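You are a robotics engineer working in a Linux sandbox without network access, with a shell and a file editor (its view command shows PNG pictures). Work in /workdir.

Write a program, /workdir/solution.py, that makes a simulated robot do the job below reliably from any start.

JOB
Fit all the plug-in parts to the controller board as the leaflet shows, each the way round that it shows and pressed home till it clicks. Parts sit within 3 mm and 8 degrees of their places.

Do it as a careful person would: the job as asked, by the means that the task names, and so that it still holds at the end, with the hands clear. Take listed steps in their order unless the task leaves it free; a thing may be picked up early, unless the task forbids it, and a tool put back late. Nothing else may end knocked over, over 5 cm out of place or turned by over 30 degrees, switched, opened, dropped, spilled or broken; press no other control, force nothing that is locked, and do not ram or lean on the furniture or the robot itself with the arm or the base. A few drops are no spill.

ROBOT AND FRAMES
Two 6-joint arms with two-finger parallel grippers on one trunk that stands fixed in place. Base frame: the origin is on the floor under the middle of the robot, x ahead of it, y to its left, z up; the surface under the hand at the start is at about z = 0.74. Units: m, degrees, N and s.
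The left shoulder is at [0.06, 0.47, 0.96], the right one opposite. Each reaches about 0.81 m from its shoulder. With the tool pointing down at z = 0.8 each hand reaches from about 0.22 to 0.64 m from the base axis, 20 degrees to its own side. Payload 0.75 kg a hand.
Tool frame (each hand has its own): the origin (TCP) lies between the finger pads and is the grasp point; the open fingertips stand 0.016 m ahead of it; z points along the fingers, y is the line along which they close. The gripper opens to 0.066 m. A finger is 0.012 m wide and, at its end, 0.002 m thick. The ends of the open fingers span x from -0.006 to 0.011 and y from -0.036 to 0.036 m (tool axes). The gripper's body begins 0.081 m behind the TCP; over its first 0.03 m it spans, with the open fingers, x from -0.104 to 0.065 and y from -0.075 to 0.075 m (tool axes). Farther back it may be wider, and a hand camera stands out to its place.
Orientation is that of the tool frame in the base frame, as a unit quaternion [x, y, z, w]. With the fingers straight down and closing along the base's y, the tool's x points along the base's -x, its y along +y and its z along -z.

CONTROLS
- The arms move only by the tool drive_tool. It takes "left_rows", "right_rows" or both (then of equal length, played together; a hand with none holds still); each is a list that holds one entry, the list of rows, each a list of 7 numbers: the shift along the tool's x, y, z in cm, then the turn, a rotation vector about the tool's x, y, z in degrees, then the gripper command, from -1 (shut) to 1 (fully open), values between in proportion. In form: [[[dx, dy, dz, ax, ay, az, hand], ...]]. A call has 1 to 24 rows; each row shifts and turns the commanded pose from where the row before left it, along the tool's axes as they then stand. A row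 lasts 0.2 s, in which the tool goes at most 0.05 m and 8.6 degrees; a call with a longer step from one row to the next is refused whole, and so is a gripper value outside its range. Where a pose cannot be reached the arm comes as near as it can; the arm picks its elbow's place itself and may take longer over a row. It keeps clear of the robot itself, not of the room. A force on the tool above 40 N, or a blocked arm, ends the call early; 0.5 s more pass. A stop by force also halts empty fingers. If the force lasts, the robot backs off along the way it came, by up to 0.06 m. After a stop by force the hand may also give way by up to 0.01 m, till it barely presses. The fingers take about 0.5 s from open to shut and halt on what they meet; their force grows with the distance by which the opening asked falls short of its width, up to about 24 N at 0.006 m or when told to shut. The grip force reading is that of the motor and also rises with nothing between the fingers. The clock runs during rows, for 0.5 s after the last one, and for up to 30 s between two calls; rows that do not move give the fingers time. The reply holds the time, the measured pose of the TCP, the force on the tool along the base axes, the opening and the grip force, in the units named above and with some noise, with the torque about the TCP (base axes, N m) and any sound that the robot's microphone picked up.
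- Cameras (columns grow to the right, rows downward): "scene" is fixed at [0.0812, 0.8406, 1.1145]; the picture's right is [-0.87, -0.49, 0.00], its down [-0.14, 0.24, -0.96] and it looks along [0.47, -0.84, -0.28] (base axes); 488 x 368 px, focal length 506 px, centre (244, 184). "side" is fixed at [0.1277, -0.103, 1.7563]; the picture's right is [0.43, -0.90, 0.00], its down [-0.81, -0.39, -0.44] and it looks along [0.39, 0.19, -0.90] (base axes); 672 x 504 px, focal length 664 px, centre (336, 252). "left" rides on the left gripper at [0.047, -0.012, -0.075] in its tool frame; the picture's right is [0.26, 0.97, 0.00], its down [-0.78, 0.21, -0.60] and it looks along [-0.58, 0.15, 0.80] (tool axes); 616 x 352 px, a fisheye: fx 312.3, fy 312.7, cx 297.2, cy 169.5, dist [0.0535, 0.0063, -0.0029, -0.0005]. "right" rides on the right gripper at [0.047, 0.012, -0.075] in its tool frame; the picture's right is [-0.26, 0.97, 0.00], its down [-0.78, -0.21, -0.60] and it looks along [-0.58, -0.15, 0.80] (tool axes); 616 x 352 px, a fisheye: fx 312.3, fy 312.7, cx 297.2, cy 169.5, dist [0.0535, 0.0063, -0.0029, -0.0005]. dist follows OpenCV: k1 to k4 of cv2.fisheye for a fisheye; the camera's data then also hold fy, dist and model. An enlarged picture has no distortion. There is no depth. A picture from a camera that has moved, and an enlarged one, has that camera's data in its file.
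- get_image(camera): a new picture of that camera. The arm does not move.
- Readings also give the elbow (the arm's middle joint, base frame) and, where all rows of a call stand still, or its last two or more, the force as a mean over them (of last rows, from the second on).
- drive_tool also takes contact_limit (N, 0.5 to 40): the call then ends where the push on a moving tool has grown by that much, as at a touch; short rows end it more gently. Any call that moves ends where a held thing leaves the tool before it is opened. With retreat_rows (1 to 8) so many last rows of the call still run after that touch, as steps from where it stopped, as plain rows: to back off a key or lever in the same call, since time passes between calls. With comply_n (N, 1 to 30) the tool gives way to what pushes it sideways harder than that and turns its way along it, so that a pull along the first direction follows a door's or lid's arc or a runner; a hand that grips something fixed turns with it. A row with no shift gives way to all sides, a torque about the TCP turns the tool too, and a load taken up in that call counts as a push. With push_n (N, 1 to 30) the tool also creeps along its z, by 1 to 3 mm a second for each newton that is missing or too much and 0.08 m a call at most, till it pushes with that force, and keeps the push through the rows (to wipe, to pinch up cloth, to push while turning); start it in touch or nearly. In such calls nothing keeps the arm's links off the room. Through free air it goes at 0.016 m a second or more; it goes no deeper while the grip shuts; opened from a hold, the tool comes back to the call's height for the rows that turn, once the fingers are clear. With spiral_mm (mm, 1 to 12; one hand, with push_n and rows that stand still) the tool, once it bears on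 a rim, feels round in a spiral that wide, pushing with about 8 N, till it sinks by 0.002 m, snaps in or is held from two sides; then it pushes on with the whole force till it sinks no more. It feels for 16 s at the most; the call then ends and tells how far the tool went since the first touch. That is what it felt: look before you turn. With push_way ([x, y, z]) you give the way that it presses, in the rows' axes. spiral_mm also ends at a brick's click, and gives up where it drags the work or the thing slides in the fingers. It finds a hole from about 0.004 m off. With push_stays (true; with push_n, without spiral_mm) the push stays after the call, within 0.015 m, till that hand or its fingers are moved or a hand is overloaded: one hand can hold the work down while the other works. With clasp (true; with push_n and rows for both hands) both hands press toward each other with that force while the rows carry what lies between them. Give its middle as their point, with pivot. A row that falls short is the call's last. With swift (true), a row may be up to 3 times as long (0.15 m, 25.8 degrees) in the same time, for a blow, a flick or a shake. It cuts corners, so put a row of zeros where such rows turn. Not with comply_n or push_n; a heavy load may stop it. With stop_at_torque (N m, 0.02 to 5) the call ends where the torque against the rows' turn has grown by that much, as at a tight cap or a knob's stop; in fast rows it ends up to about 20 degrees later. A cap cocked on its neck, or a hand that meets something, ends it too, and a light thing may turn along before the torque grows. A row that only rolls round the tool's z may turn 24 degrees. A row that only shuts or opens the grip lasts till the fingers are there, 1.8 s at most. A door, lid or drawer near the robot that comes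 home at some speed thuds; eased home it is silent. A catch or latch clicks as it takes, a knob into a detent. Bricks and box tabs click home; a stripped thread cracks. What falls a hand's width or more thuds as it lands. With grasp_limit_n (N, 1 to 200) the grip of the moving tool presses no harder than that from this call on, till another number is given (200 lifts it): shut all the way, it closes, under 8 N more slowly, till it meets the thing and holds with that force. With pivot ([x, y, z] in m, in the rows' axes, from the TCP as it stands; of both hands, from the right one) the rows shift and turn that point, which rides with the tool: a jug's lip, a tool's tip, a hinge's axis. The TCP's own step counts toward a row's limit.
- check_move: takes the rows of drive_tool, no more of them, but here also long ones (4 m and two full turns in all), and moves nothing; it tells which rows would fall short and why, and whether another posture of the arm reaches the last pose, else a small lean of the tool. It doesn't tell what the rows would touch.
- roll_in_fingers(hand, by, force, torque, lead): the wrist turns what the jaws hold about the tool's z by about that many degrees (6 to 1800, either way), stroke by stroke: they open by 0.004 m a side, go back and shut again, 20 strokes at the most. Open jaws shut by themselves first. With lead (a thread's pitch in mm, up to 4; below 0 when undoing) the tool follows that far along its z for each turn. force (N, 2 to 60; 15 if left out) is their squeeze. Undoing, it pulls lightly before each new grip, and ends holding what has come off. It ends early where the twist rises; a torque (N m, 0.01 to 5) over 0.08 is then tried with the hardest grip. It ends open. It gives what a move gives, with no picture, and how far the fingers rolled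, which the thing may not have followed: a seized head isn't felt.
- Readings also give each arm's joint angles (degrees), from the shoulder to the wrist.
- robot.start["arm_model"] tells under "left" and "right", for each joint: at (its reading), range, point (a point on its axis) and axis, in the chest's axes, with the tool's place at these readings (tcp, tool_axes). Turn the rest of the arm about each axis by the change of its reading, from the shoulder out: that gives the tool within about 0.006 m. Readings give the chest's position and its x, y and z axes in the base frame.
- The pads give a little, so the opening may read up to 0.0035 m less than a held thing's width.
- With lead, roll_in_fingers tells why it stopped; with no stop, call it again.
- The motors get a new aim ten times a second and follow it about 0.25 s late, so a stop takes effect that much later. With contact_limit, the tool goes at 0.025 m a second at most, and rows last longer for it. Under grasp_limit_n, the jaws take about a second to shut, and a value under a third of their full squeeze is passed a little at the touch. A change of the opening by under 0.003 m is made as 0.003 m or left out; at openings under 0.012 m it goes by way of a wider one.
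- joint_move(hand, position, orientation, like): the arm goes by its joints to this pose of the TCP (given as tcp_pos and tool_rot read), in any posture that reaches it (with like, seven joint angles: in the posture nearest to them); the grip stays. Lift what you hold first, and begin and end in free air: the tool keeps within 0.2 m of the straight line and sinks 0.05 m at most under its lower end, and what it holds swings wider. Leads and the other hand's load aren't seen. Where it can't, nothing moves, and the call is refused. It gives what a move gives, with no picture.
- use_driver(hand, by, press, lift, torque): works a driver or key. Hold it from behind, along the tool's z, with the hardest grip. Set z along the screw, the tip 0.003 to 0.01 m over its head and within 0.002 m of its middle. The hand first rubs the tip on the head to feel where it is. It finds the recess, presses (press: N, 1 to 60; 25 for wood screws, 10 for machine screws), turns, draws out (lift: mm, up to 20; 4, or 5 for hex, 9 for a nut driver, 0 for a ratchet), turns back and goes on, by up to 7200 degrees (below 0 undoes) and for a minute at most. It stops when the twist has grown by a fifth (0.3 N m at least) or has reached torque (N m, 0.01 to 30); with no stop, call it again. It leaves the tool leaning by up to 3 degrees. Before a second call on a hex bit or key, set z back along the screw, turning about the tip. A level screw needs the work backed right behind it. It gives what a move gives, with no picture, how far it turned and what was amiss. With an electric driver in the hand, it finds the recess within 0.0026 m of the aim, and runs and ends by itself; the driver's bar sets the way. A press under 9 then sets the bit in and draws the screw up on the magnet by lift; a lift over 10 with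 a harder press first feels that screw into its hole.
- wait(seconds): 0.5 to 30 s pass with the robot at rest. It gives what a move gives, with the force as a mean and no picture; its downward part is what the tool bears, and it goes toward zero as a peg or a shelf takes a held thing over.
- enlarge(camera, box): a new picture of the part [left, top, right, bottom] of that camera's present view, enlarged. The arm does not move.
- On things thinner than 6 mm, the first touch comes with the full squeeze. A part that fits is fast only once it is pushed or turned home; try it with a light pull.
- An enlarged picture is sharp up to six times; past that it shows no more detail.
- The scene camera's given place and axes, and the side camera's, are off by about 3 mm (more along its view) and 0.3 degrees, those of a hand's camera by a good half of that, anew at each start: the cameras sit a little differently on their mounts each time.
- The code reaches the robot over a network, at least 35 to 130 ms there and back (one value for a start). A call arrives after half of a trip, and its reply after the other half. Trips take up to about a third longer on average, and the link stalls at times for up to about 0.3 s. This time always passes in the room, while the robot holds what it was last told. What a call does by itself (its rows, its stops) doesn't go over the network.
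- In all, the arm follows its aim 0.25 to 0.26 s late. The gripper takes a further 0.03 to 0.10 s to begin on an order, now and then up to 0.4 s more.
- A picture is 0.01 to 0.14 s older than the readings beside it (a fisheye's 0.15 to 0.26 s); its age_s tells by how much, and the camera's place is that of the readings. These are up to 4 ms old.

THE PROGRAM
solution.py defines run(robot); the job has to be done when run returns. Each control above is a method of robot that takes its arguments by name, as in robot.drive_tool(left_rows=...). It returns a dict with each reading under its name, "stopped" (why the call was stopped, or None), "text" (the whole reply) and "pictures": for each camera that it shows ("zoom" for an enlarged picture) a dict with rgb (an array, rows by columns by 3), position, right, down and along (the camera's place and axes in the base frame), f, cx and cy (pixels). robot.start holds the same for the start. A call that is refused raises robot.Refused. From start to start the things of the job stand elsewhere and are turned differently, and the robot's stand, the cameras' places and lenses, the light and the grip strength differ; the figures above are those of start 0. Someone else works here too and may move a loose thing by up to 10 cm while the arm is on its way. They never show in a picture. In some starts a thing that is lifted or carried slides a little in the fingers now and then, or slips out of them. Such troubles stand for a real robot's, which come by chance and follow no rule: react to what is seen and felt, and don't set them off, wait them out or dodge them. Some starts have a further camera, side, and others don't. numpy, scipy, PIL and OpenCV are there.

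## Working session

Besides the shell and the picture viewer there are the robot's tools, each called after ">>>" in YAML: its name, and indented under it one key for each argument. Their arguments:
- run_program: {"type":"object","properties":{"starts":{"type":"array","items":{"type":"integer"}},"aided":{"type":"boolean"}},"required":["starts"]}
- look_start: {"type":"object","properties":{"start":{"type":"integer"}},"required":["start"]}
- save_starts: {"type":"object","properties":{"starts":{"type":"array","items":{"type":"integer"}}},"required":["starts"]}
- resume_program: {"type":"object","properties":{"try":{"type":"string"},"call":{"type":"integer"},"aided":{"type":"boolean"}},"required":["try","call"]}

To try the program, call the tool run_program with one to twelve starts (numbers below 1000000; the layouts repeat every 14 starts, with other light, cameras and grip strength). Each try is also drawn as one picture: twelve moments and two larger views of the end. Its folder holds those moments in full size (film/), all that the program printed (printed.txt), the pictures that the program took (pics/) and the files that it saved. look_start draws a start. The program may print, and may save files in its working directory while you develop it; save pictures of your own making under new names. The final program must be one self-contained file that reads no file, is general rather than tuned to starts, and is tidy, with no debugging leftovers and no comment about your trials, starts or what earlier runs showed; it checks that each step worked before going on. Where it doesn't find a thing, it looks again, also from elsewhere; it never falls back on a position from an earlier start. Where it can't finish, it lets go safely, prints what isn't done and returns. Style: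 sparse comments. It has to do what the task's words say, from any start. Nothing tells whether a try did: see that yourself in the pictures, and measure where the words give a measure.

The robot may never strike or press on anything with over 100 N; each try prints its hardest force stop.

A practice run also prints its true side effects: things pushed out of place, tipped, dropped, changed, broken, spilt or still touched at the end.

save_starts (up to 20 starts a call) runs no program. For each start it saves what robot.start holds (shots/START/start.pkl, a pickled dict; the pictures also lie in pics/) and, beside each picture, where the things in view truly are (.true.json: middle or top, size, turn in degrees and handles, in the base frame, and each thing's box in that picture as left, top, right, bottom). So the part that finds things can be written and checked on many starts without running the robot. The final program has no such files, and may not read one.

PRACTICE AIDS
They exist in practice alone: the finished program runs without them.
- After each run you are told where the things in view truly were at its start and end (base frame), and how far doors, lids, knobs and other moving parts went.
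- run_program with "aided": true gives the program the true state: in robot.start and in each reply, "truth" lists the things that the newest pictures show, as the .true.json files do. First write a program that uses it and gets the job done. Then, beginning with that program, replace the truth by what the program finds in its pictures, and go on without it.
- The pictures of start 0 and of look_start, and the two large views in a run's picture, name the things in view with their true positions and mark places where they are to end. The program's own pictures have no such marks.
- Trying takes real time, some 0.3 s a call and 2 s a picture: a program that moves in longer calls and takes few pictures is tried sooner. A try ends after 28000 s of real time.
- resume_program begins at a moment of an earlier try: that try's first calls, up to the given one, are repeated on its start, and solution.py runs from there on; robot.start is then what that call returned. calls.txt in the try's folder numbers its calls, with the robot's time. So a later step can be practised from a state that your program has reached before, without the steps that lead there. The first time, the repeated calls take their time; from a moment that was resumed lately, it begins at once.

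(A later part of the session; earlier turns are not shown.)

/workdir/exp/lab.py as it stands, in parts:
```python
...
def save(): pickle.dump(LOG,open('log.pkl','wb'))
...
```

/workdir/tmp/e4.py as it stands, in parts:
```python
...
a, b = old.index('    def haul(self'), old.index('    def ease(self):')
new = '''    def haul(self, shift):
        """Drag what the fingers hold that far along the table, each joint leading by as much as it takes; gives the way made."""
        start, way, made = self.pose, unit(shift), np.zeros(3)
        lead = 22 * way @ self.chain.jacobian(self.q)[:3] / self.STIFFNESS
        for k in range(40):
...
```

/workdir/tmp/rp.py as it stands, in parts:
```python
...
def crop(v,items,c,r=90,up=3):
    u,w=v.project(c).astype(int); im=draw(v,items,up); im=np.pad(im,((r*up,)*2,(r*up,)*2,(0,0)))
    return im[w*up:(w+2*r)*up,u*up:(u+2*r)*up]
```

```bash
cd /workdir && sed -n '/^def endwise/,$p' src/plan.py | cut -c1-220; sed -n '/^def loose/,$p' src/vision.py | head -20
```

```text
def endwise(held):
    return abs(held[1, 2]) > 0.7


def squared_up(kind, held, width):
    """The pose in the tool's axes that pads so far apart bring a part to, from near this one."""
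    middle, way = SHAPES[kind].centre * Z, held[1, :3]
    axis = unit(way * (X + Y) * (np.abs(way) > 0.17 * (kind != 'knob')) + 1e-9)
    if endwise(held):
        middle, axis = (SHAPES[kind].size[2] - width / 2 - 0.0005) * Z, np.sign(way[2]) * Z
    if axis @ way < np.cos(15 * RAD):
        return held
    held = held @ twist(np.r_[0, 0, 0, cross(axis, way)], middle)
    return shifted(held, -apply(held, middle)[1] * Y)


def locate_held(views, kind, arm, held, others):
    """A sighting of a part in the fingers, which may have slid or swung between the pads."""
    tool = arm.pose
    part, both = tool @ squared_up(kind, held, arm.width), len(views) > 1
    spread = np.kron(np.eye(2), tool[:3, :3]) * np.r_[np.array([1 + 2 * both, 0.7, 1 + 2 * both]) / 1000, np.array([2, 7, 2]) * RAD]
    seen = Sighting(views, kind, part, spread, others).refined()
    if seen.score < 0.75:
        slid = [twist(np.r_[shift * tool[:3, 2], turn * RAD * tool[:3, 1]], apply(tool, TIP)) @ part
                for shift in (0, 0.004) for turn in (0, -15, 15, -32, 32)]
        seen = seen.unless(best_of([Sighting(views, kind, T, spread, others) for T in slid], 2), 0.15 * abs(seen.evidence))
    if both and seen.score < 0.55:
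        seen = seen.unless(locate(views, kind, seen.middle, seen.middle[2], others), 10 + 0.3 * abs(seen.evidence))
    return seen.or_turned(12 + (0.25 if kind == 'heat sink' else 0.04) * abs(seen.evidence)) if both else seen


def opened(width, by=0.009):
    return np.clip(width + by, 0.013, 0.066)


def pose_costs(arm, tools, widths, heights):
    """For each tool pose, the cost of reaching it from above with the jaws that far open."""
    tilt = np.arccos(np.clip(-tools[:, 2, 2], -1, 1)) / RAD
    cost = np.where(tilt < 66, (tilt / 55) ** 2, np.inf)
    ok = np.isfinite(cost)
    cost[ok] += arm.chain.solve(tools[ok])[1] + 0.2 * arm.chain.solve(shifted(tools[ok], 0.03 * Z))[1]
    widths = np.broadcast_to(widths, cost.shape)
    for width in np.unique(widths):
        some = np.flatnonzero(np.isfinite(cost) & (widths == width))
        for k in range(0, len(some), 400):
            cost[some[k:k + 400]] += heights.squeeze(tools[some[k:k + 400]], width, arm.side)
    return cost


def rough_grasp(arm, seen, heights):
    """The cost, tool pose and jaws' width of some hold on a part that lies where no proper grasp reaches."""
    shape, way = SHAPES[seen.kind], seen.middle - arm.chain.shoulder
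    azimuth, tilt, roll, short, up = combinations(np.arctan2(way[1], way[0]) + np.arange(-40, 41, 10) * RAD, np.arange(8, 57, 4) * RAD,
                                                  np.arange(0, 360, 10) * RAD, (0, 0.003, 0.006), (0.0025, 0.005))
    axes, hull = pointing(azimuth, tilt, roll), apply(seen.pose, shape.hull)
    spans = axes[..., 1] @ (hull - seen.middle).T
    widths = np.ceil(np.ptp(spans, axis=1) * 500) / 500
    tips = seen.middle + axes[..., 1] * (spans.max(1) + spans.min(1))[:, None] / 2 - short[:, None] * rz(azimuth)[..., 0]
    tips[:, 2] = hull[:, 2].min() + up + 0.0048 * np.abs(axes[:, 2, 0]) + opened(widths) / 2 * np.abs(axes[:, 2, 1])
    tools, cost = frame(axes, tips) @ frame(None, -TIP), np.full(len(tips), np.inf)
    level = (np.abs(axes[:, 2, 1]) < 0.35) & (widths < 0.06)
    cost[level] = pose_costs(arm, tools[level], opened(widths[level]), heights)
    flesh = apply(seen.pose, np.concatenate([np.stack(combinations(*(np.linspace(a, b, int((b - a) / 0.0015) + 1) for a, b in zip(lo, hi))), 1)
                                             for lo, hi in zip(shape.lo, shape.hi) if (hi - lo).min() > 0.0012]))
    for i in np.flatnonzero(np.isfinite(cost)):
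        pts = apply(inv(tools[i]), flesh)
        x0, x1, _, _ = section(pts[:, 2])
        pts = pts[(x0 < pts[:, 0]) & (pts[:, 0] < x1) & (pts[:, 2] < TIP[2] - 0.0015)]
        if len(pts) < 12:
            cost[i] = np.inf
            continue
        a, b = (pts[y > y.max() - 0.0007].mean(0) for y in (pts[:, 1], -pts[:, 1]))
        askew = 2 - np.abs(unit(a - b)[1]) - np.abs(axes[i, :, 1] @ seen.pose[:3, :3]).max()
        cost[i] += 8 * askew + 150 * np.linalg.norm(apply(tools[i], (a + b) / 2) - seen.middle) + 2 * ramp(1 - len(pts) / 80)
    return cost.min(), tools[cost.argmin()], widths[cost.argmin()]


def crowding(giving, giving_width, taking, taking_width):
    """A cost for how near two hands' fingers come, for each pair of a giving and a taking grasp."""
    cost = np.full((len(giving), len(taking)), np.inf)
    tips = finger_points(0)[finger_points(0)[:, 2] > TIP[2] - 0.026]
    spread = np.outer(np.sign(tips[:, 1] + np.linspace(1e-9, -1e-9, len(tips))), Y) / 2
    for i, (tool, width) in enumerate(zip(giving, giving_width)):
        near = taking[:, :3, 2] @ tool[:3, 2]
        ok = near < 0.26
        between, widths = inv(tool) @ taking[ok], taking_width[ok, None]
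        theirs = (tips + widths[..., None] * spread) @ np.swapaxes(between[:, :3, :3], 1, 2) + between[:, None, :3, 3]
        room = np.minimum(room_at_fingers(theirs, width, 0.006),
                          room_at_fingers(apply(inv(between), tips + width * spread), widths, 0.009))
        cost[i, ok] = np.where(room > 0.0015, 2.5 * ramp(1 - room / 0.005) ** 2 + np.maximum(near[ok] + 0.3, 0), np.inf)
    return cost


def meeting(giver, giver_width, taker, taker_width, between, heights):
    """The cost and the giver's tool pose of the best place for a handover; between is the taker's tool in the giver's."""
    for hand, width, other, other_width, T in ((giver, giver_width, taker, opened(taker_width), between),
                                               (taker, taker_width, giver, opened(giver_width), inv(between))):
        steps = T @ frame(None, np.outer([0, 0.015, 0.03, 0.06], -Z))
        if min(room_at_body(apply(steps, hand_points(other_width, other.side)), hand.side).min(),
               room_at_fingers(apply(steps, body_points_of(other.side)), width).min(),
               room_at_fingers(apply(steps[1:], finger_points(other_width)), width).min() + 0.005) < 0.007:
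            return np.inf, None
    x, z, azimuth, tilt, roll = combinations((0.33, 0.41), (0.85, 0.92, 1.0), np.arange(-80, 81, 20) * RAD, np.arange(10, 115, 13) * RAD,
                                             np.arange(0, 360, 20) * RAD)
    tools = frame(pointing(azimuth - giver.side * np.pi / 2, tilt, roll), np.stack([x, 0 * x, z], 1))
    cost = 6 * (z - 0.85) + 4 * (x - 0.33)
    for arm, T in ((taker, between), (giver, np.eye(4))):
        for back in (0, 0.06):
            ok = np.isfinite(cost)
            poses = tools[ok] @ T @ frame(None, -back * Z)
            cost[ok] += arm.chain.solve(poses)[1] * (0.3 if back else 1) + 0.5 * ramp(poses[:, 1, 2] * arm.side + 0.5)
            cost[ok] += 0.4 * ramp(-poses[:, 0, 2] - 0.2)
    for i in np.argsort(cost)[:40]:
        if min(heights.room(apply(tools[i] @ T, hand_points(0.04, arm.side)), 8) for arm, T in ((taker, between), (giver, np.eye(4)))) > 0.025:
            return cost[i], tools[i]
    return np.inf, None


class Route:
    """What it costs to bring a part to its place from each grasp: directly, by a stop on the table, or by the other hand."""
    STOP, HANDOVER = 2.5, 3.5

    def __init__(self, arms, place, board, heights):
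        self.place, self.heights, self.grasps = place, heights, grasps_of(family(place.kind))
        self.other = dict(zip(arms, arms[::-1]))
        self.seats = board @ place.seat @ place.turns
        g = self.grasps
        self.direct = {arm: self.costs(arm, self.seats, g.tools, opened(g.width, 0.005), heights).min(0) + g.shaky for arm in arms}

    @staticmethod
    def costs(arm, poses, tools, widths, heights):
        return np.array([pose_costs(arm, T @ tools, widths, heights) for T in poses])

    @cached_property
    def stops(self):
        """Poses to stand the part in between the arms, the cost onward from each, and each grasp's cost by way of them."""
        g, shape = self.grasps, SHAPES[self.place.kind]
        spots = np.stack(combinations(np.arange(0.29, 0.39, 0.01), np.arange(-0.2, 0.2, 0.01), TABLE), 1)
        crowded = sum(self.heights.at(spots, margin) > TABLE + 0.001 for margin in (20, 30, 45))
        spot = spots[np.argmin(crowded + np.linalg.norm(spots - [0.35, 0, TABLE], axis=1))]
        rests = rx(np.array([90, -90] if 'fuse' in self.place.kind else [0]) * RAD)
        poses = np.array([frame(R, spot - R @ shape.middle * (X + Y) - (shape.hull @ R[2]).min() * Z)
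                          for rest in rests for R in rz(np.arange(0, 360, 30) * RAD) @ rest])
        reach = {arm: self.costs(arm, poses, g.tools, opened(g.width), self.heights) for arm in self.other}
        onward = self.STOP + np.min([(reach[arm] + self.direct[arm] + g.cost).min(1) for arm in reach], 0)
        return poses, onward, {arm: (reach[arm] + onward[:, None]).min(0) for arm in reach}

    def single_handed(self, arm):
        return np.minimum(self.direct[arm], self.stops[2][arm])

    def whole_way(self, arm, cost):
        """For each grasp of this arm, the cost of taking it and going on from it, alone or by the other hand."""
        g, last = self.grasps, self.single_handed(self.other[arm]) + self.grasps.cost
        total, finals = cost + self.single_handed(arm), g.cheapest(last, 250)
        for some in np.array_split(g.cheapest(cost, 600), 5):
            if len(some) and cost[some[0]] + self.HANDOVER + last.min() < total.min() + 1:
                across = crowding(g.tools[some], g.width[some], g.tools[finals], g.width[finals]) + last[finals]
                total[some] = np.minimum(total[some], cost[some] + self.HANDOVER + across.min(1, initial=12))
        return np.minimum(total, cost + 16)

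    def first_grasp(self, arm, cost, thorough):
        """The cost of the whole way and the best grasp for this arm to begin it with, given the cost of taking each."""
        cost = cost + self.grasps.cost
        total = self.whole_way(arm, cost) if thorough else cost + self.direct[arm]
        return total.min(), total.argmin()

    def seat_for(self, arm, held, width):
        """The cost and the turn of the best way to seat the part as it is held now."""
        raised = shifted(self.seats, 0.3 * self.place.depth * Z)
        costs = self.costs(arm, raised, inv(held)[None], opened(width, 0.005), self.heights)[:, 0]
        return costs.min() + self.grasps.pinch_of(inv(held)).cost + self.grasps.shakiness(inv(held)), self.place.turns[costs.argmin()]

    def fits(self, arm, seat, held, width):
        tool = shifted(seat, 0.5 * self.place.depth * Z) @ inv(held)
        return pose_costs(arm, tool[None], opened(width, 0.003), self.heights)[0] < np.inf

    def stop_for(self, arm, held, width):
        """The cost and the part's pose of the best stop on the table."""
        poses, onward, _ = self.stops
        costs = onward + np.min([pose_costs(arm, shifted(poses, drop * Z) @ inv(held), opened(width), self.heights) + 300 * (drop - 0.001)
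                                 for drop in (0.001, 0.0025, 0.004)], 0)
        return costs.min(), poses[costs.argmin()]

    def handover(self, giver, held, width, whims):
        """The cost, the giver's pose, and the taker's grasp and width of the best handover."""
        g, taker = self.grasps, self.other[giver]
        cost = g.cost + whims
        for some in np.array_split(np.arange(len(cost)), 10):
            cost[some] += crowding(inv(held)[None], [width], g.tools[some], g.width[some])[0]
        cost = self.whole_way(taker, cost)
        for i in g.cheapest(cost, 30):
            effort, pose = meeting(giver, width, taker, g.width[i], held @ g.tools[i], self.heights)
            if effort < 2.3:
                return self.HANDOVER + cost[i], (pose, g.tools[i], g.width[i])
        return np.inf, None


def pressing_pose(arms, point, across, heights):
    """The arm and tool pose that best bring the shut fingertips down on the point, their edge level and along that way."""
    azimuth, tilt, roll = combinations(np.arange(0, 360, 15) * RAD, np.arange(5, 64, 5) * RAD, np.arange(0, 360, 30) * RAD)
    axes = pointing(azimuth, tilt, roll)
    tips = apply(frame(axes), finger_points(0)[finger_points(0)[:, 2] > TIP[2] - 0.001])
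    weights = np.exp((tips[..., 2].min(1, keepdims=True) - tips[..., 2]) / 0.0004)
    touch = dot(np.swapaxes(tips, 1, 2), weights[:, None]) / weights.sum(1)[:, None]
    tools = frame(axes, point - touch)
    options = []
    for arm in arms:
        cost = pose_costs(arm, shifted(tools, 0.0015 * Z), 0.0, heights) + ramp((arm.chain.ik(tools)[:, 1] / RAD - 60) / 10) * 3
        cost += 1.2 * np.abs(axes[:, 2, 0]) - 0.5 * np.abs(axes[..., 0] @ across)
        options.append((cost.min(), arm, tools[cost.argmin()]))
    cost, arm, tool = min(options, key=lambda o: o[0])
    if not np.isfinite(cost):
        raise Setback('no way to press on it')
    return arm, tool
def loose(shift, turn):
    return np.diag(np.concatenate([np.ones(3) * shift, np.ones(3) * turn * RAD]))
```

```bash
cd /workdir; for d in runs/0[23]*; do grep -h "END cpu" $d/out.txt 2>/dev/null | sed "s|^|$d |"; done | awk '{print $1,$NF}' | awk -F'[_ ]' '{m[$1]=($NF>m[$1]?$NF:m[$1])} END{for(k in m) print k,m[k]}' | sort; cp solution.py tmp/solution_final1.py; df -h /workdir | tail -1
```

```text
runs/026 509
runs/027 204
runs/028 603
runs/029 527
runs/031 557
runs/032 637
runs/033 303
runs/036 294
runs/037 309
/dev/vda        252G   12G   70G  15% /
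```

```bash
cd /workdir && cat > tmp/mon.sh <<'EOF'
#!/bin/bash
while true; do echo "$(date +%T) $(free -m | awk '/Mem/{print $3}') $(ps -eo rss,comm | awk '/python/{printf "%d ", $1/1024}')"; sleep 60; done >> /workdir/tmp/mem.txt
EOF
chmod +x tmp/mon.sh; : > tmp/mem.txt; nohup setsid tmp/mon.sh >/dev/null 2>&1 &
echo $! > tmp/mon.pid
```

```text
(no output)
```

>>> run_program:
  starts: [378,380,383,384,385]

```text
start 378: the program ran to its end; ended at 2212 s after 1296 calls; force stops 0; side effects: none; picture: runs/043_start378/film.png
truly, at the start (base frame, m): controller board middle [0.559, 0.03, 0.772], turned -90.0 degrees; red driver module middle [0.631, 0.382, 0.759], turned 159.0 degrees; heat sink middle [0.547, 0.268, 0.76], turned 129.0 degrees; green terminal plug middle [0.445, 0.16, 0.758], turned -56.0 degrees; purple driver module middle [0.617, 0.273, 0.759], turned 42.0 degrees; heat sink middle [0.673, 0.327, 0.76], turned 122.0 degrees; green terminal plug middle [0.424, 0.044, 0.758], turned 131.0 degrees; blue driver module middle [0.513, 0.221, 0.759], turned -23.0 degrees; heat sink middle [0.611, 0.216, 0.76], turned 135.0 degrees; green terminal plug middle [0.442, 0.112, 0.758], turned 76.0 degrees; yellow driver module middle [0.673, 0.24, 0.759], turned 44.0 degrees; heat sink middle [0.643, 0.169, 0.76], turned -150.0 degrees; green terminal plug middle [0.428, 0.276, 0.758], turned -90.0 degrees; teal processor module middle [0.614, -0.166, 0.759], turned 124.0 degrees; white regulator module middle [0.646, -0.303, 0.761], turned -125.0 degrees; orange relay middle [0.509, -0.191, 0.76], turned 132.0 degrees
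truly, at the end (base frame, m): controller board middle [0.519, 0.031, 0.772], turned -88.0 degrees; red driver module middle [0.521, 0.111, 0.784], turned -87.0 degrees; heat sink middle [0.519, 0.111, 0.797], turned -87.0 degrees; green terminal plug middle [0.571, 0.033, 0.788], turned 92.0 degrees; purple driver module middle [0.523, 0.071, 0.784], turned -87.0 degrees; heat sink middle [0.522, 0.031, 0.797], turned 93.0 degrees; green terminal plug middle [0.573, -0.007, 0.788], turned -88.0 degrees; blue driver module middle [0.524, 0.031, 0.784], turned -88.0 degrees; heat sink middle [0.524, -0.009, 0.797], turned 93.0 degrees; green terminal plug middle [0.57, 0.073, 0.788], turned 92.0 degrees; yellow driver module middle [0.526, -0.009, 0.784], turned -88.0 degrees; heat sink middle [0.521, 0.071, 0.797], turned -88.0 degrees; green terminal plug middle [0.568, 0.113, 0.788], turned 92.0 degrees; teal processor module middle [0.473, 0.095, 0.784], turned -88.0 degrees; white regulator module middle [0.476, 0.031, 0.786], turned -87.0 degrees; orange relay middle [0.479, -0.055, 0.793], turned 91.0 degrees

start 380: the program ran to its end; ended at 2261 s after 1316 calls; force stops 0; side effects: none; picture: runs/043_start380/film.png
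truly, at the start (base frame, m): controller board middle [0.559, 0.03, 0.772], turned -90.0 degrees; red driver module middle [0.536, 0.391, 0.759], turned 33.0 degrees; heat sink middle [0.701, 0.425, 0.748], turned 73.0 degrees; green terminal plug middle [0.484, 0.172, 0.758], turned -130.0 degrees; purple driver module middle [0.573, 0.339, 0.759], turned -144.0 degrees; heat sink middle [0.683, 0.356, 0.76], turned 47.0 degrees; green terminal plug middle [0.421, 0.046, 0.758], turned -1.0 degrees; blue driver module middle [0.632, 0.245, 0.759], turned -90.0 degrees; heat sink middle [0.509, 0.253, 0.76], turned -48.0 degrees; green terminal plug middle [0.422, 0.371, 0.758], turned 154.0 degrees; yellow driver module middle [0.68, 0.097, 0.759], turned -88.0 degrees; heat sink middle [0.653, 0.209, 0.76], turned -132.0 degrees; green terminal plug middle [0.426, 0.111, 0.758], turned -74.0 degrees; teal processor module middle [0.617, -0.141, 0.759], turned 60.0 degrees; white regulator module middle [0.594, -0.243, 0.761], turned -59.0 degrees; orange relay middle [0.68, -0.132, 0.76], turned 105.0 degrees
truly, at the end (base frame, m): controller board middle [0.534, 0.041, 0.772], turned -90.0 degrees; red driver module middle [0.54, 0.121, 0.784], turned -90.0 degrees; heat sink middle [0.537, 0.001, 0.797], turned -91.0 degrees; green terminal plug middle [0.587, 0.001, 0.788], turned 90.0 degrees; purple driver module middle [0.54, 0.081, 0.784], turned -90.0 degrees; heat sink middle [0.538, 0.04, 0.797], turned 90.0 degrees; green terminal plug middle [0.587, 0.041, 0.788], turned -90.0 degrees; blue driver module middle [0.54, 0.041, 0.784], turned -90.0 degrees; heat sink middle [0.538, 0.081, 0.797], turned 90.0 degrees; green terminal plug middle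 [0.587, 0.081, 0.788], turned 90.0 degrees; yellow driver module middle [0.539, 0.001, 0.784], turned -90.0 degrees; heat sink middle [0.538, 0.121, 0.797], turned -91.0 degrees; green terminal plug middle [0.587, 0.121, 0.788], turned 90.0 degrees; teal processor module middle [0.491, 0.108, 0.784], turned -90.0 degrees; white regulator module middle [0.491, 0.043, 0.786], turned -90.0 degrees; orange relay middle [0.491, -0.043, 0.793], turned -90.0 degrees

start 383: the program ran to its end; ended at 2289 s after 1372 calls; force stops 0; side effects: none; picture: runs/043_start383/film.png
truly, at the start (base frame, m): controller board middle [0.522, 0.015, 0.772], turned 18.0 degrees; red driver module middle [0.635, 0.303, 0.759], turned 133.0 degrees; heat sink middle [0.561, 0.414, 0.747], turned -174.0 degrees; green terminal plug middle [0.431, 0.16, 0.758], turned 122.0 degrees; purple driver module middle [0.533, 0.307, 0.759], turned 165.0 degrees; heat sink middle [0.572, 0.275, 0.76], turned -54.0 degrees; green terminal plug middle [0.477, 0.374, 0.758], turned -8.0 degrees; blue driver module middle [0.669, 0.208, 0.759], turned -5.0 degrees; heat sink middle [0.601, 0.164, 0.76], turned -84.0 degrees; green terminal plug middle [0.424, 0.339, 0.758], turned -106.0 degrees; yellow driver module middle [0.555, 0.181, 0.759], turned -110.0 degrees; heat sink middle [0.511, 0.192, 0.76], turned 19.0 degrees; green terminal plug middle [0.431, 0.197, 0.758], turned 145.0 degrees; teal processor module middle [0.671, -0.142, 0.759], turned -39.0 degrees; white regulator module middle [0.551, -0.268, 0.761], turned 70.0 degrees; orange relay middle [0.554, -0.178, 0.76], turned 92.0 degrees
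truly, at the end (base frame, m): controller board middle [0.509, 0.0, 0.772], turned 17.0 degrees; red driver module middle [0.431, -0.019, 0.784], turned 17.0 degrees; heat sink middle [0.508, 0.003, 0.797], turned 17.0 degrees; green terminal plug middle [0.455, 0.038, 0.788], turned 17.0 degrees; purple driver module middle [0.469, -0.007, 0.784], turned 17.0 degrees; heat sink middle [0.431, -0.021, 0.797], turned -163.0 degrees; green terminal plug middle [0.493, 0.05, 0.788], turned 18.0 degrees; blue driver module middle [0.507, 0.005, 0.784], turned 17.0 degrees; heat sink middle [0.469, -0.009, 0.797], turned -163.0 degrees; green terminal plug middle [0.531, 0.062, 0.788], turned -162.0 degrees; yellow driver module middle [0.545, 0.017, 0.784], turned 17.0 degrees; heat sink middle [0.546, 0.015, 0.797], turned 18.0 degrees; green terminal plug middle [0.417, 0.026, 0.788], turned 17.0 degrees; teal processor module middle [0.458, -0.061, 0.784], turned 17.0 degrees; white regulator module middle [0.52, -0.042, 0.786], turned 17.0 degrees; orange relay middle [0.601, -0.016, 0.793], turned -163.0 degrees

start 384: the program ran to its end; ended at 2216 s after 1285 calls; force stops 0; side effects: none; picture: runs/043_start384/film.png
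truly, at the start (base frame, m): controller board middle [0.503, 0.009, 0.772], turned 148.0 degrees; red driver module middle [0.565, 0.285, 0.759], turned -152.0 degrees; heat sink middle [0.561, 0.385, 0.76], turned 134.0 degrees; green terminal plug middle [0.475, 0.186, 0.758], turned -64.0 degrees; purple driver module middle [0.625, 0.265, 0.759], turned -104.0 degrees; heat sink middle [0.668, 0.425, 0.747], turned 105.0 degrees; green terminal plug middle [0.44, 0.255, 0.758], turned 68.0 degrees; blue driver module middle [0.529, 0.179, 0.759], turned -136.0 degrees; heat sink middle [0.59, 0.181, 0.76], turned 61.0 degrees; green terminal plug middle [0.493, 0.33, 0.758], turned -166.0 degrees; yellow driver module middle [0.516, 0.228, 0.759], turned -115.0 degrees; heat sink middle [0.676, 0.254, 0.76], turned -147.0 degrees; green terminal plug middle [0.389, 0.363, 0.751], turned 80.0 degrees; teal processor module middle [0.671, -0.152, 0.759], turned -177.0 degrees; white regulator module middle [0.532, -0.21, 0.761], turned 21.0 degrees; orange relay middle [0.557, -0.152, 0.76], turned 57.0 degrees
truly, at the end (base frame, m): controller board middle [0.503, 0.009, 0.772], turned 148.0 degrees; red driver module middle [0.568, -0.039, 0.784], turned 148.0 degrees; heat sink middle [0.569, -0.037, 0.797], turned 148.0 degrees; green terminal plug middle [0.475, -0.036, 0.788], turned -33.0 degrees; purple driver module middle [0.534, -0.017, 0.784], turned 148.0 degrees; heat sink middle [0.467, 0.027, 0.797], turned 149.0 degrees; green terminal plug middle [0.509, -0.057, 0.788], turned -33.0 degrees; blue driver module middle [0.5, 0.004, 0.784], turned 148.0 degrees; heat sink middle [0.535, -0.016, 0.797], turned -32.0 degrees; green terminal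 plug middle [0.543, -0.078, 0.788], turned -32.0 degrees; yellow driver module middle [0.466, 0.025, 0.784], turned 148.0 degrees; heat sink middle [0.501, 0.006, 0.797], turned 149.0 degrees; green terminal plug middle [0.441, -0.015, 0.788], turned 148.0 degrees; teal processor module middle [0.583, 0.01, 0.784], turned 148.0 degrees; white regulator module middle [0.528, 0.044, 0.786], turned 147.0 degrees; orange relay middle [0.455, 0.09, 0.793], turned 148.0 degrees

start 385: the program ran to its end; ended at 2754 s after 1546 calls; force stops 1, the hardest at 43 N; side effects: none; picture: runs/043_start385/film.png
truly, at the start (base frame, m): controller board middle [0.559, 0.03, 0.772], turned -90.0 degrees; red driver module middle [0.658, 0.39, 0.759], turned 28.0 degrees; heat sink middle [0.593, 0.383, 0.76], turned -84.0 degrees; green terminal plug middle [0.422, 0.42, 0.75], turned -179.0 degrees; purple driver module middle [0.518, 0.274, 0.759], turned -160.0 degrees; heat sink middle [0.545, 0.348, 0.76], turned 107.0 degrees; green terminal plug middle [0.45, 0.336, 0.758], turned 109.0 degrees; blue driver module middle [0.612, 0.253, 0.759], turned 22.0 degrees; heat sink middle [0.559, 0.218, 0.76], turned -162.0 degrees; green terminal plug middle [0.423, 0.281, 0.758], turned -30.0 degrees; yellow driver module middle [0.632, 0.19, 0.759], turned -90.0 degrees; heat sink middle [0.68, 0.141, 0.76], turned -48.0 degrees; green terminal plug middle [0.447, 0.045, 0.758], turned -31.0 degrees; teal processor module middle [0.621, -0.176, 0.759], turned 83.0 degrees; white regulator module middle [0.623, -0.376, 0.749], turned 44.0 degrees; orange relay middle [0.672, 0.108, 0.76], turned -173.0 degrees
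truly, at the end (base frame, m): controller board middle [0.523, 0.046, 0.772], turned -90.0 degrees; red driver module middle [0.53, 0.126, 0.784], turned -90.0 degrees; heat sink middle [0.528, 0.126, 0.797], turned -91.0 degrees; green terminal plug middle [0.576, 0.006, 0.788], turned 89.0 degrees; purple driver module middle [0.529, 0.086, 0.784], turned -91.0 degrees; heat sink middle [0.527, 0.086, 0.797], turned -91.0 degrees; green terminal plug middle [0.576, 0.086, 0.788], turned 90.0 degrees; blue driver module middle [0.529, 0.046, 0.784], turned -90.0 degrees; heat sink middle [0.527, 0.006, 0.797], turned -90.0 degrees; green terminal plug middle [0.577, 0.126, 0.788], turned 89.0 degrees; yellow driver module middle [0.529, 0.006, 0.784], turned -90.0 degrees; heat sink middle [0.527, 0.046, 0.797], turned -92.0 degrees; green terminal plug middle [0.576, 0.046, 0.788], turned 90.0 degrees; teal processor module middle [0.481, 0.113, 0.784], turned -90.0 degrees; white regulator module middle [0.48, 0.048, 0.786], turned -91.0 degrees; orange relay middle [0.479, -0.038, 0.793], turned 89.0 degrees
```

```bash
cd /workdir; cmp solution.py tmp/solution_final1.py && echo same; for d in runs/043_*; do echo "== $d"; ls $d | tr '\n' ' '; echo; cat $d/printed.txt; grep -c "" $d/calls.txt; done; sort -k2 -n tmp/mem.txt | tail -3; tail -2 tmp/mem.txt; head -5 runs/043_start378/calls.txt | cut -c1-250; ls runs/043_start378/film
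```

```text
same
== runs/043_start378
calls.txt film film.png pics printed.txt solution.py 
1296
== runs/043_start380
calls.txt film film.png pics printed.txt solution.py 
1316
== runs/043_start383
calls.txt film film.png pics printed.txt solution.py 
1372
== runs/043_start384
calls.txt film film.png pics printed.txt solution.py 
1285
== runs/043_start385
calls.txt film film.png pics printed.txt solution.py 
1546
1 1.6 s joint_move
2 3.5 s joint_move
3 6.9 s drive_tool
4 8.0 s wait
5 8.1 s enlarge
00_0s.png
01_56s.png
02_125s.png
03_196s.png
04_319s.png
05_494s.png
06_755s.png
07_937s.png
08_1160s.png
09_1430s.png
10_1851s.png
11_2212s.png
```

View /workdir/runs/043_start385/film.png

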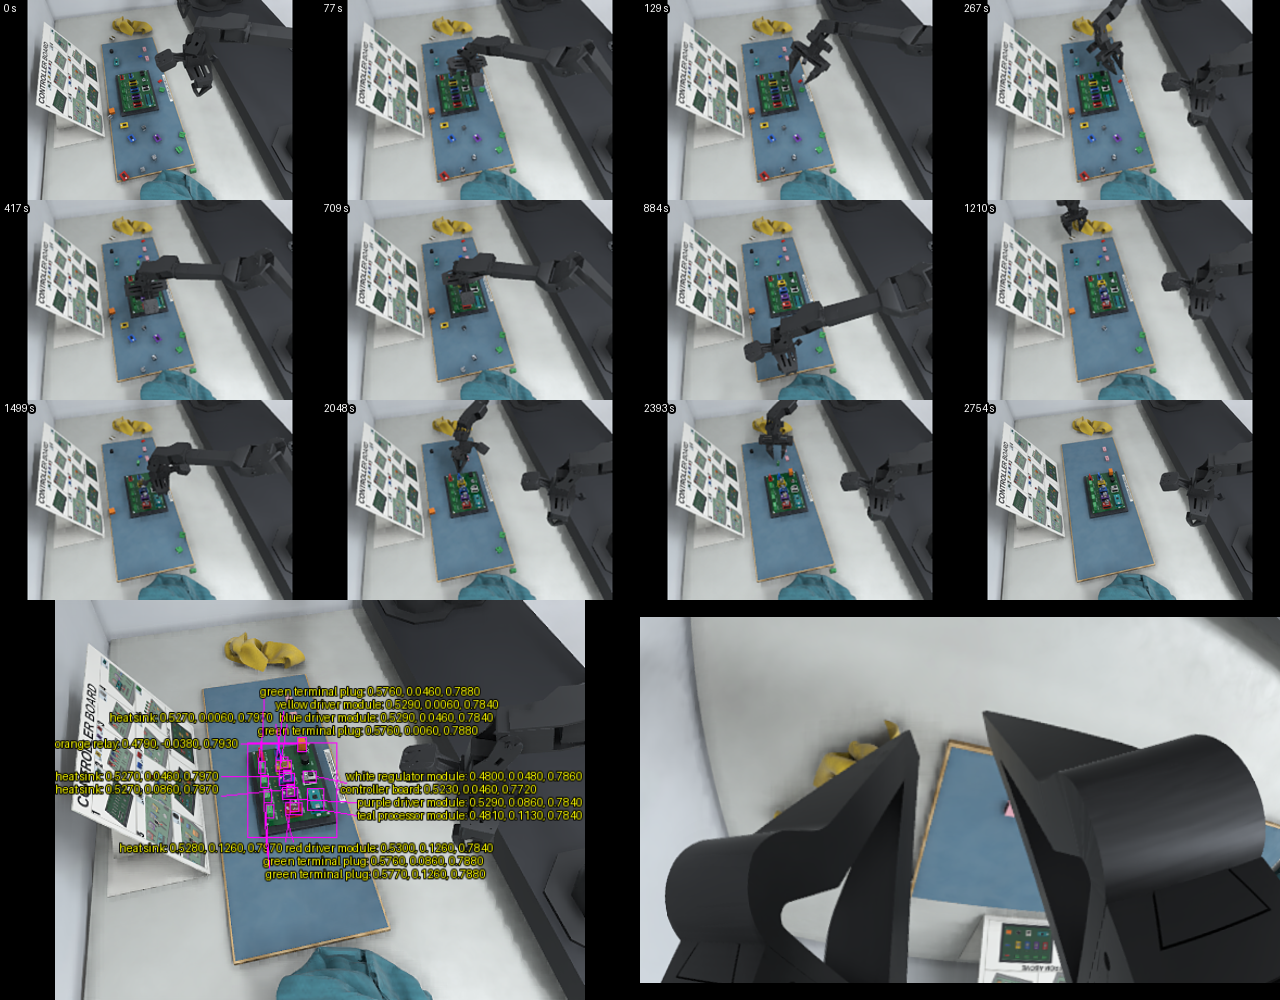

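```bash
cd /workdir && cat tmp/mon.pid; ps -eo pid,etime,args | grep "[m]on.sh"; wc -l tmp/mem.txt; ls runs/043_start385/pics | tail -12; ls runs/043_start385/pics | wc -l; tail -25 runs/043_start385/calls.txt; grep -v "s \(drive_tool\|wait\|enlarge\|joint_move\)$" runs/043_*/calls.txt | head; python3 -c "
from PIL import Image; import glob
print(Image.open(sorted(glob.glob('runs/043_start385/film/*'))[-1]).size)"
```

```text
14233
0 tmp/mem.txt
976_zoom.json
976_zoom.png
979_zoom.json
979_zoom.png
982_zoom.json
982_zoom.png
985_zoom.json
985_zoom.png
988_zoom.json
988_zoom.png
993_zoom.json
993_zoom.png
552
1522 2711.7 s drive_tool
1523 2713.1 s drive_tool
1524 2713.9 s drive_tool
1525 2716.2 s drive_tool
1526 2717.3 s wait
1527 2717.4 s enlarge
1528 2720.6 s drive_tool
1529 2722.2 s drive_tool
1530 2726.0 s drive_tool
1531 2727.1 s wait
1532 2727.2 s enlarge
1533 2728.4 s wait
1534 2728.5 s enlarge
1535 2731.4 s drive_tool
1536 2733.4 s drive_tool
1537 2735.5 s drive_tool
1538 2736.7 s drive_tool
1539 2737.9 s drive_tool
1540 2739.3 s drive_tool
1541 2740.5 s drive_tool
1542 2741.9 s drive_tool
1543 2743.3 s drive_tool
1544 2745.3 s drive_tool
1545 2749.1 s drive_tool
1546 2754.1 s drive_tool
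(640, 400)
```

```bash
cd /workdir && cat > tmp/endv.py <<'EOF'
import sys, glob, os, numpy as np
from PIL import Image, ImageDraw
rows = []
for d in sorted(glob.glob('runs/%s_*' % sys.argv[1])):
    im = Image.open(sorted(glob.glob(d + '/film/*'))[-1]).convert('RGB'); a = np.asarray(im).astype(int)
    g = (a[..., 1] > a[..., 0] + 15) & (a[..., 1] > a[..., 2] + 12) & (a[..., 1] < 130)
    ys, xs = np.nonzero(g); cx, cy = int(np.median(xs)), int(np.median(ys))
    t = [im.crop((cx - 65, cy - 65, cx + 65, cy + 65)).resize((330, 330), Image.LANCZOS)]
    pics = sorted(glob.glob(d + '/pics/*_zoom.png'), key=lambda p: int(os.path.basename(p).split('_')[0]))
    t += [Image.open(p).convert('RGB').resize((330, 330), Image.LANCZOS) for p in pics[-2:]]
    col = Image.fromarray(np.vstack([np.asarray(x) for x in t])); ImageDraw.Draw(col).text((4, 4), d[-3:], fill='yellow'); rows.append(np.asarray(col))
Image.fromarray(np.hstack(rows)).save('tmp/end_%s.png' % sys.argv[1])
EOF
python3 tmp/endv.py 043
```

```text
(no output)
```

View /workdir/tmp/end_043.png

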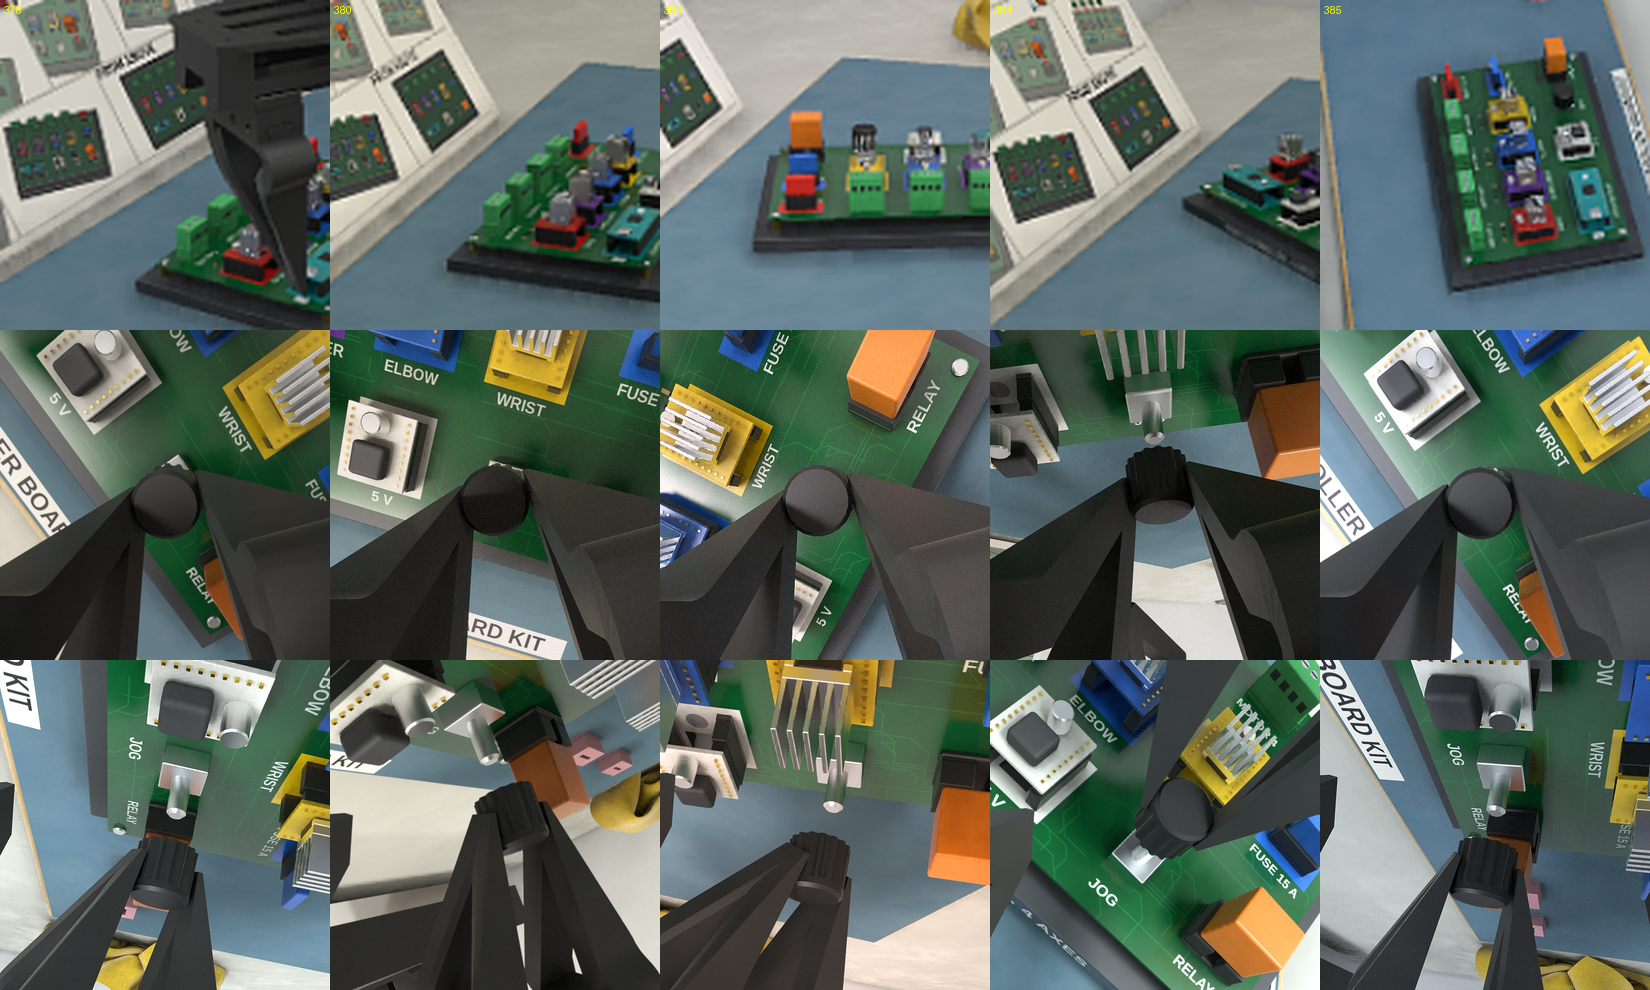

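```bash
cd /workdir && python3 - <<'EOF'
import glob, numpy as np
from PIL import Image, ImageDraw
ims=[]
for s in (378,380,384):
    im=Image.open(sorted(glob.glob('runs/043_start%d/film/*'%s))[-1]).convert('RGB').resize((960,600),Image.LANCZOS); ImageDraw.Draw(im).text((4,4),str(s),fill='red'); ims.append(np.asarray(im))
ims.append(np.asarray(Image.open('runs/043_start378/film.png').convert('RGB').crop((640,600,1280,1000)).resize((960,600),Image.LANCZOS)))
Image.fromarray(np.vstack([np.hstack(ims[:2]),np.hstack(ims[2:])])).save('tmp/a.png')
EOF
```

```text
(no output)
```

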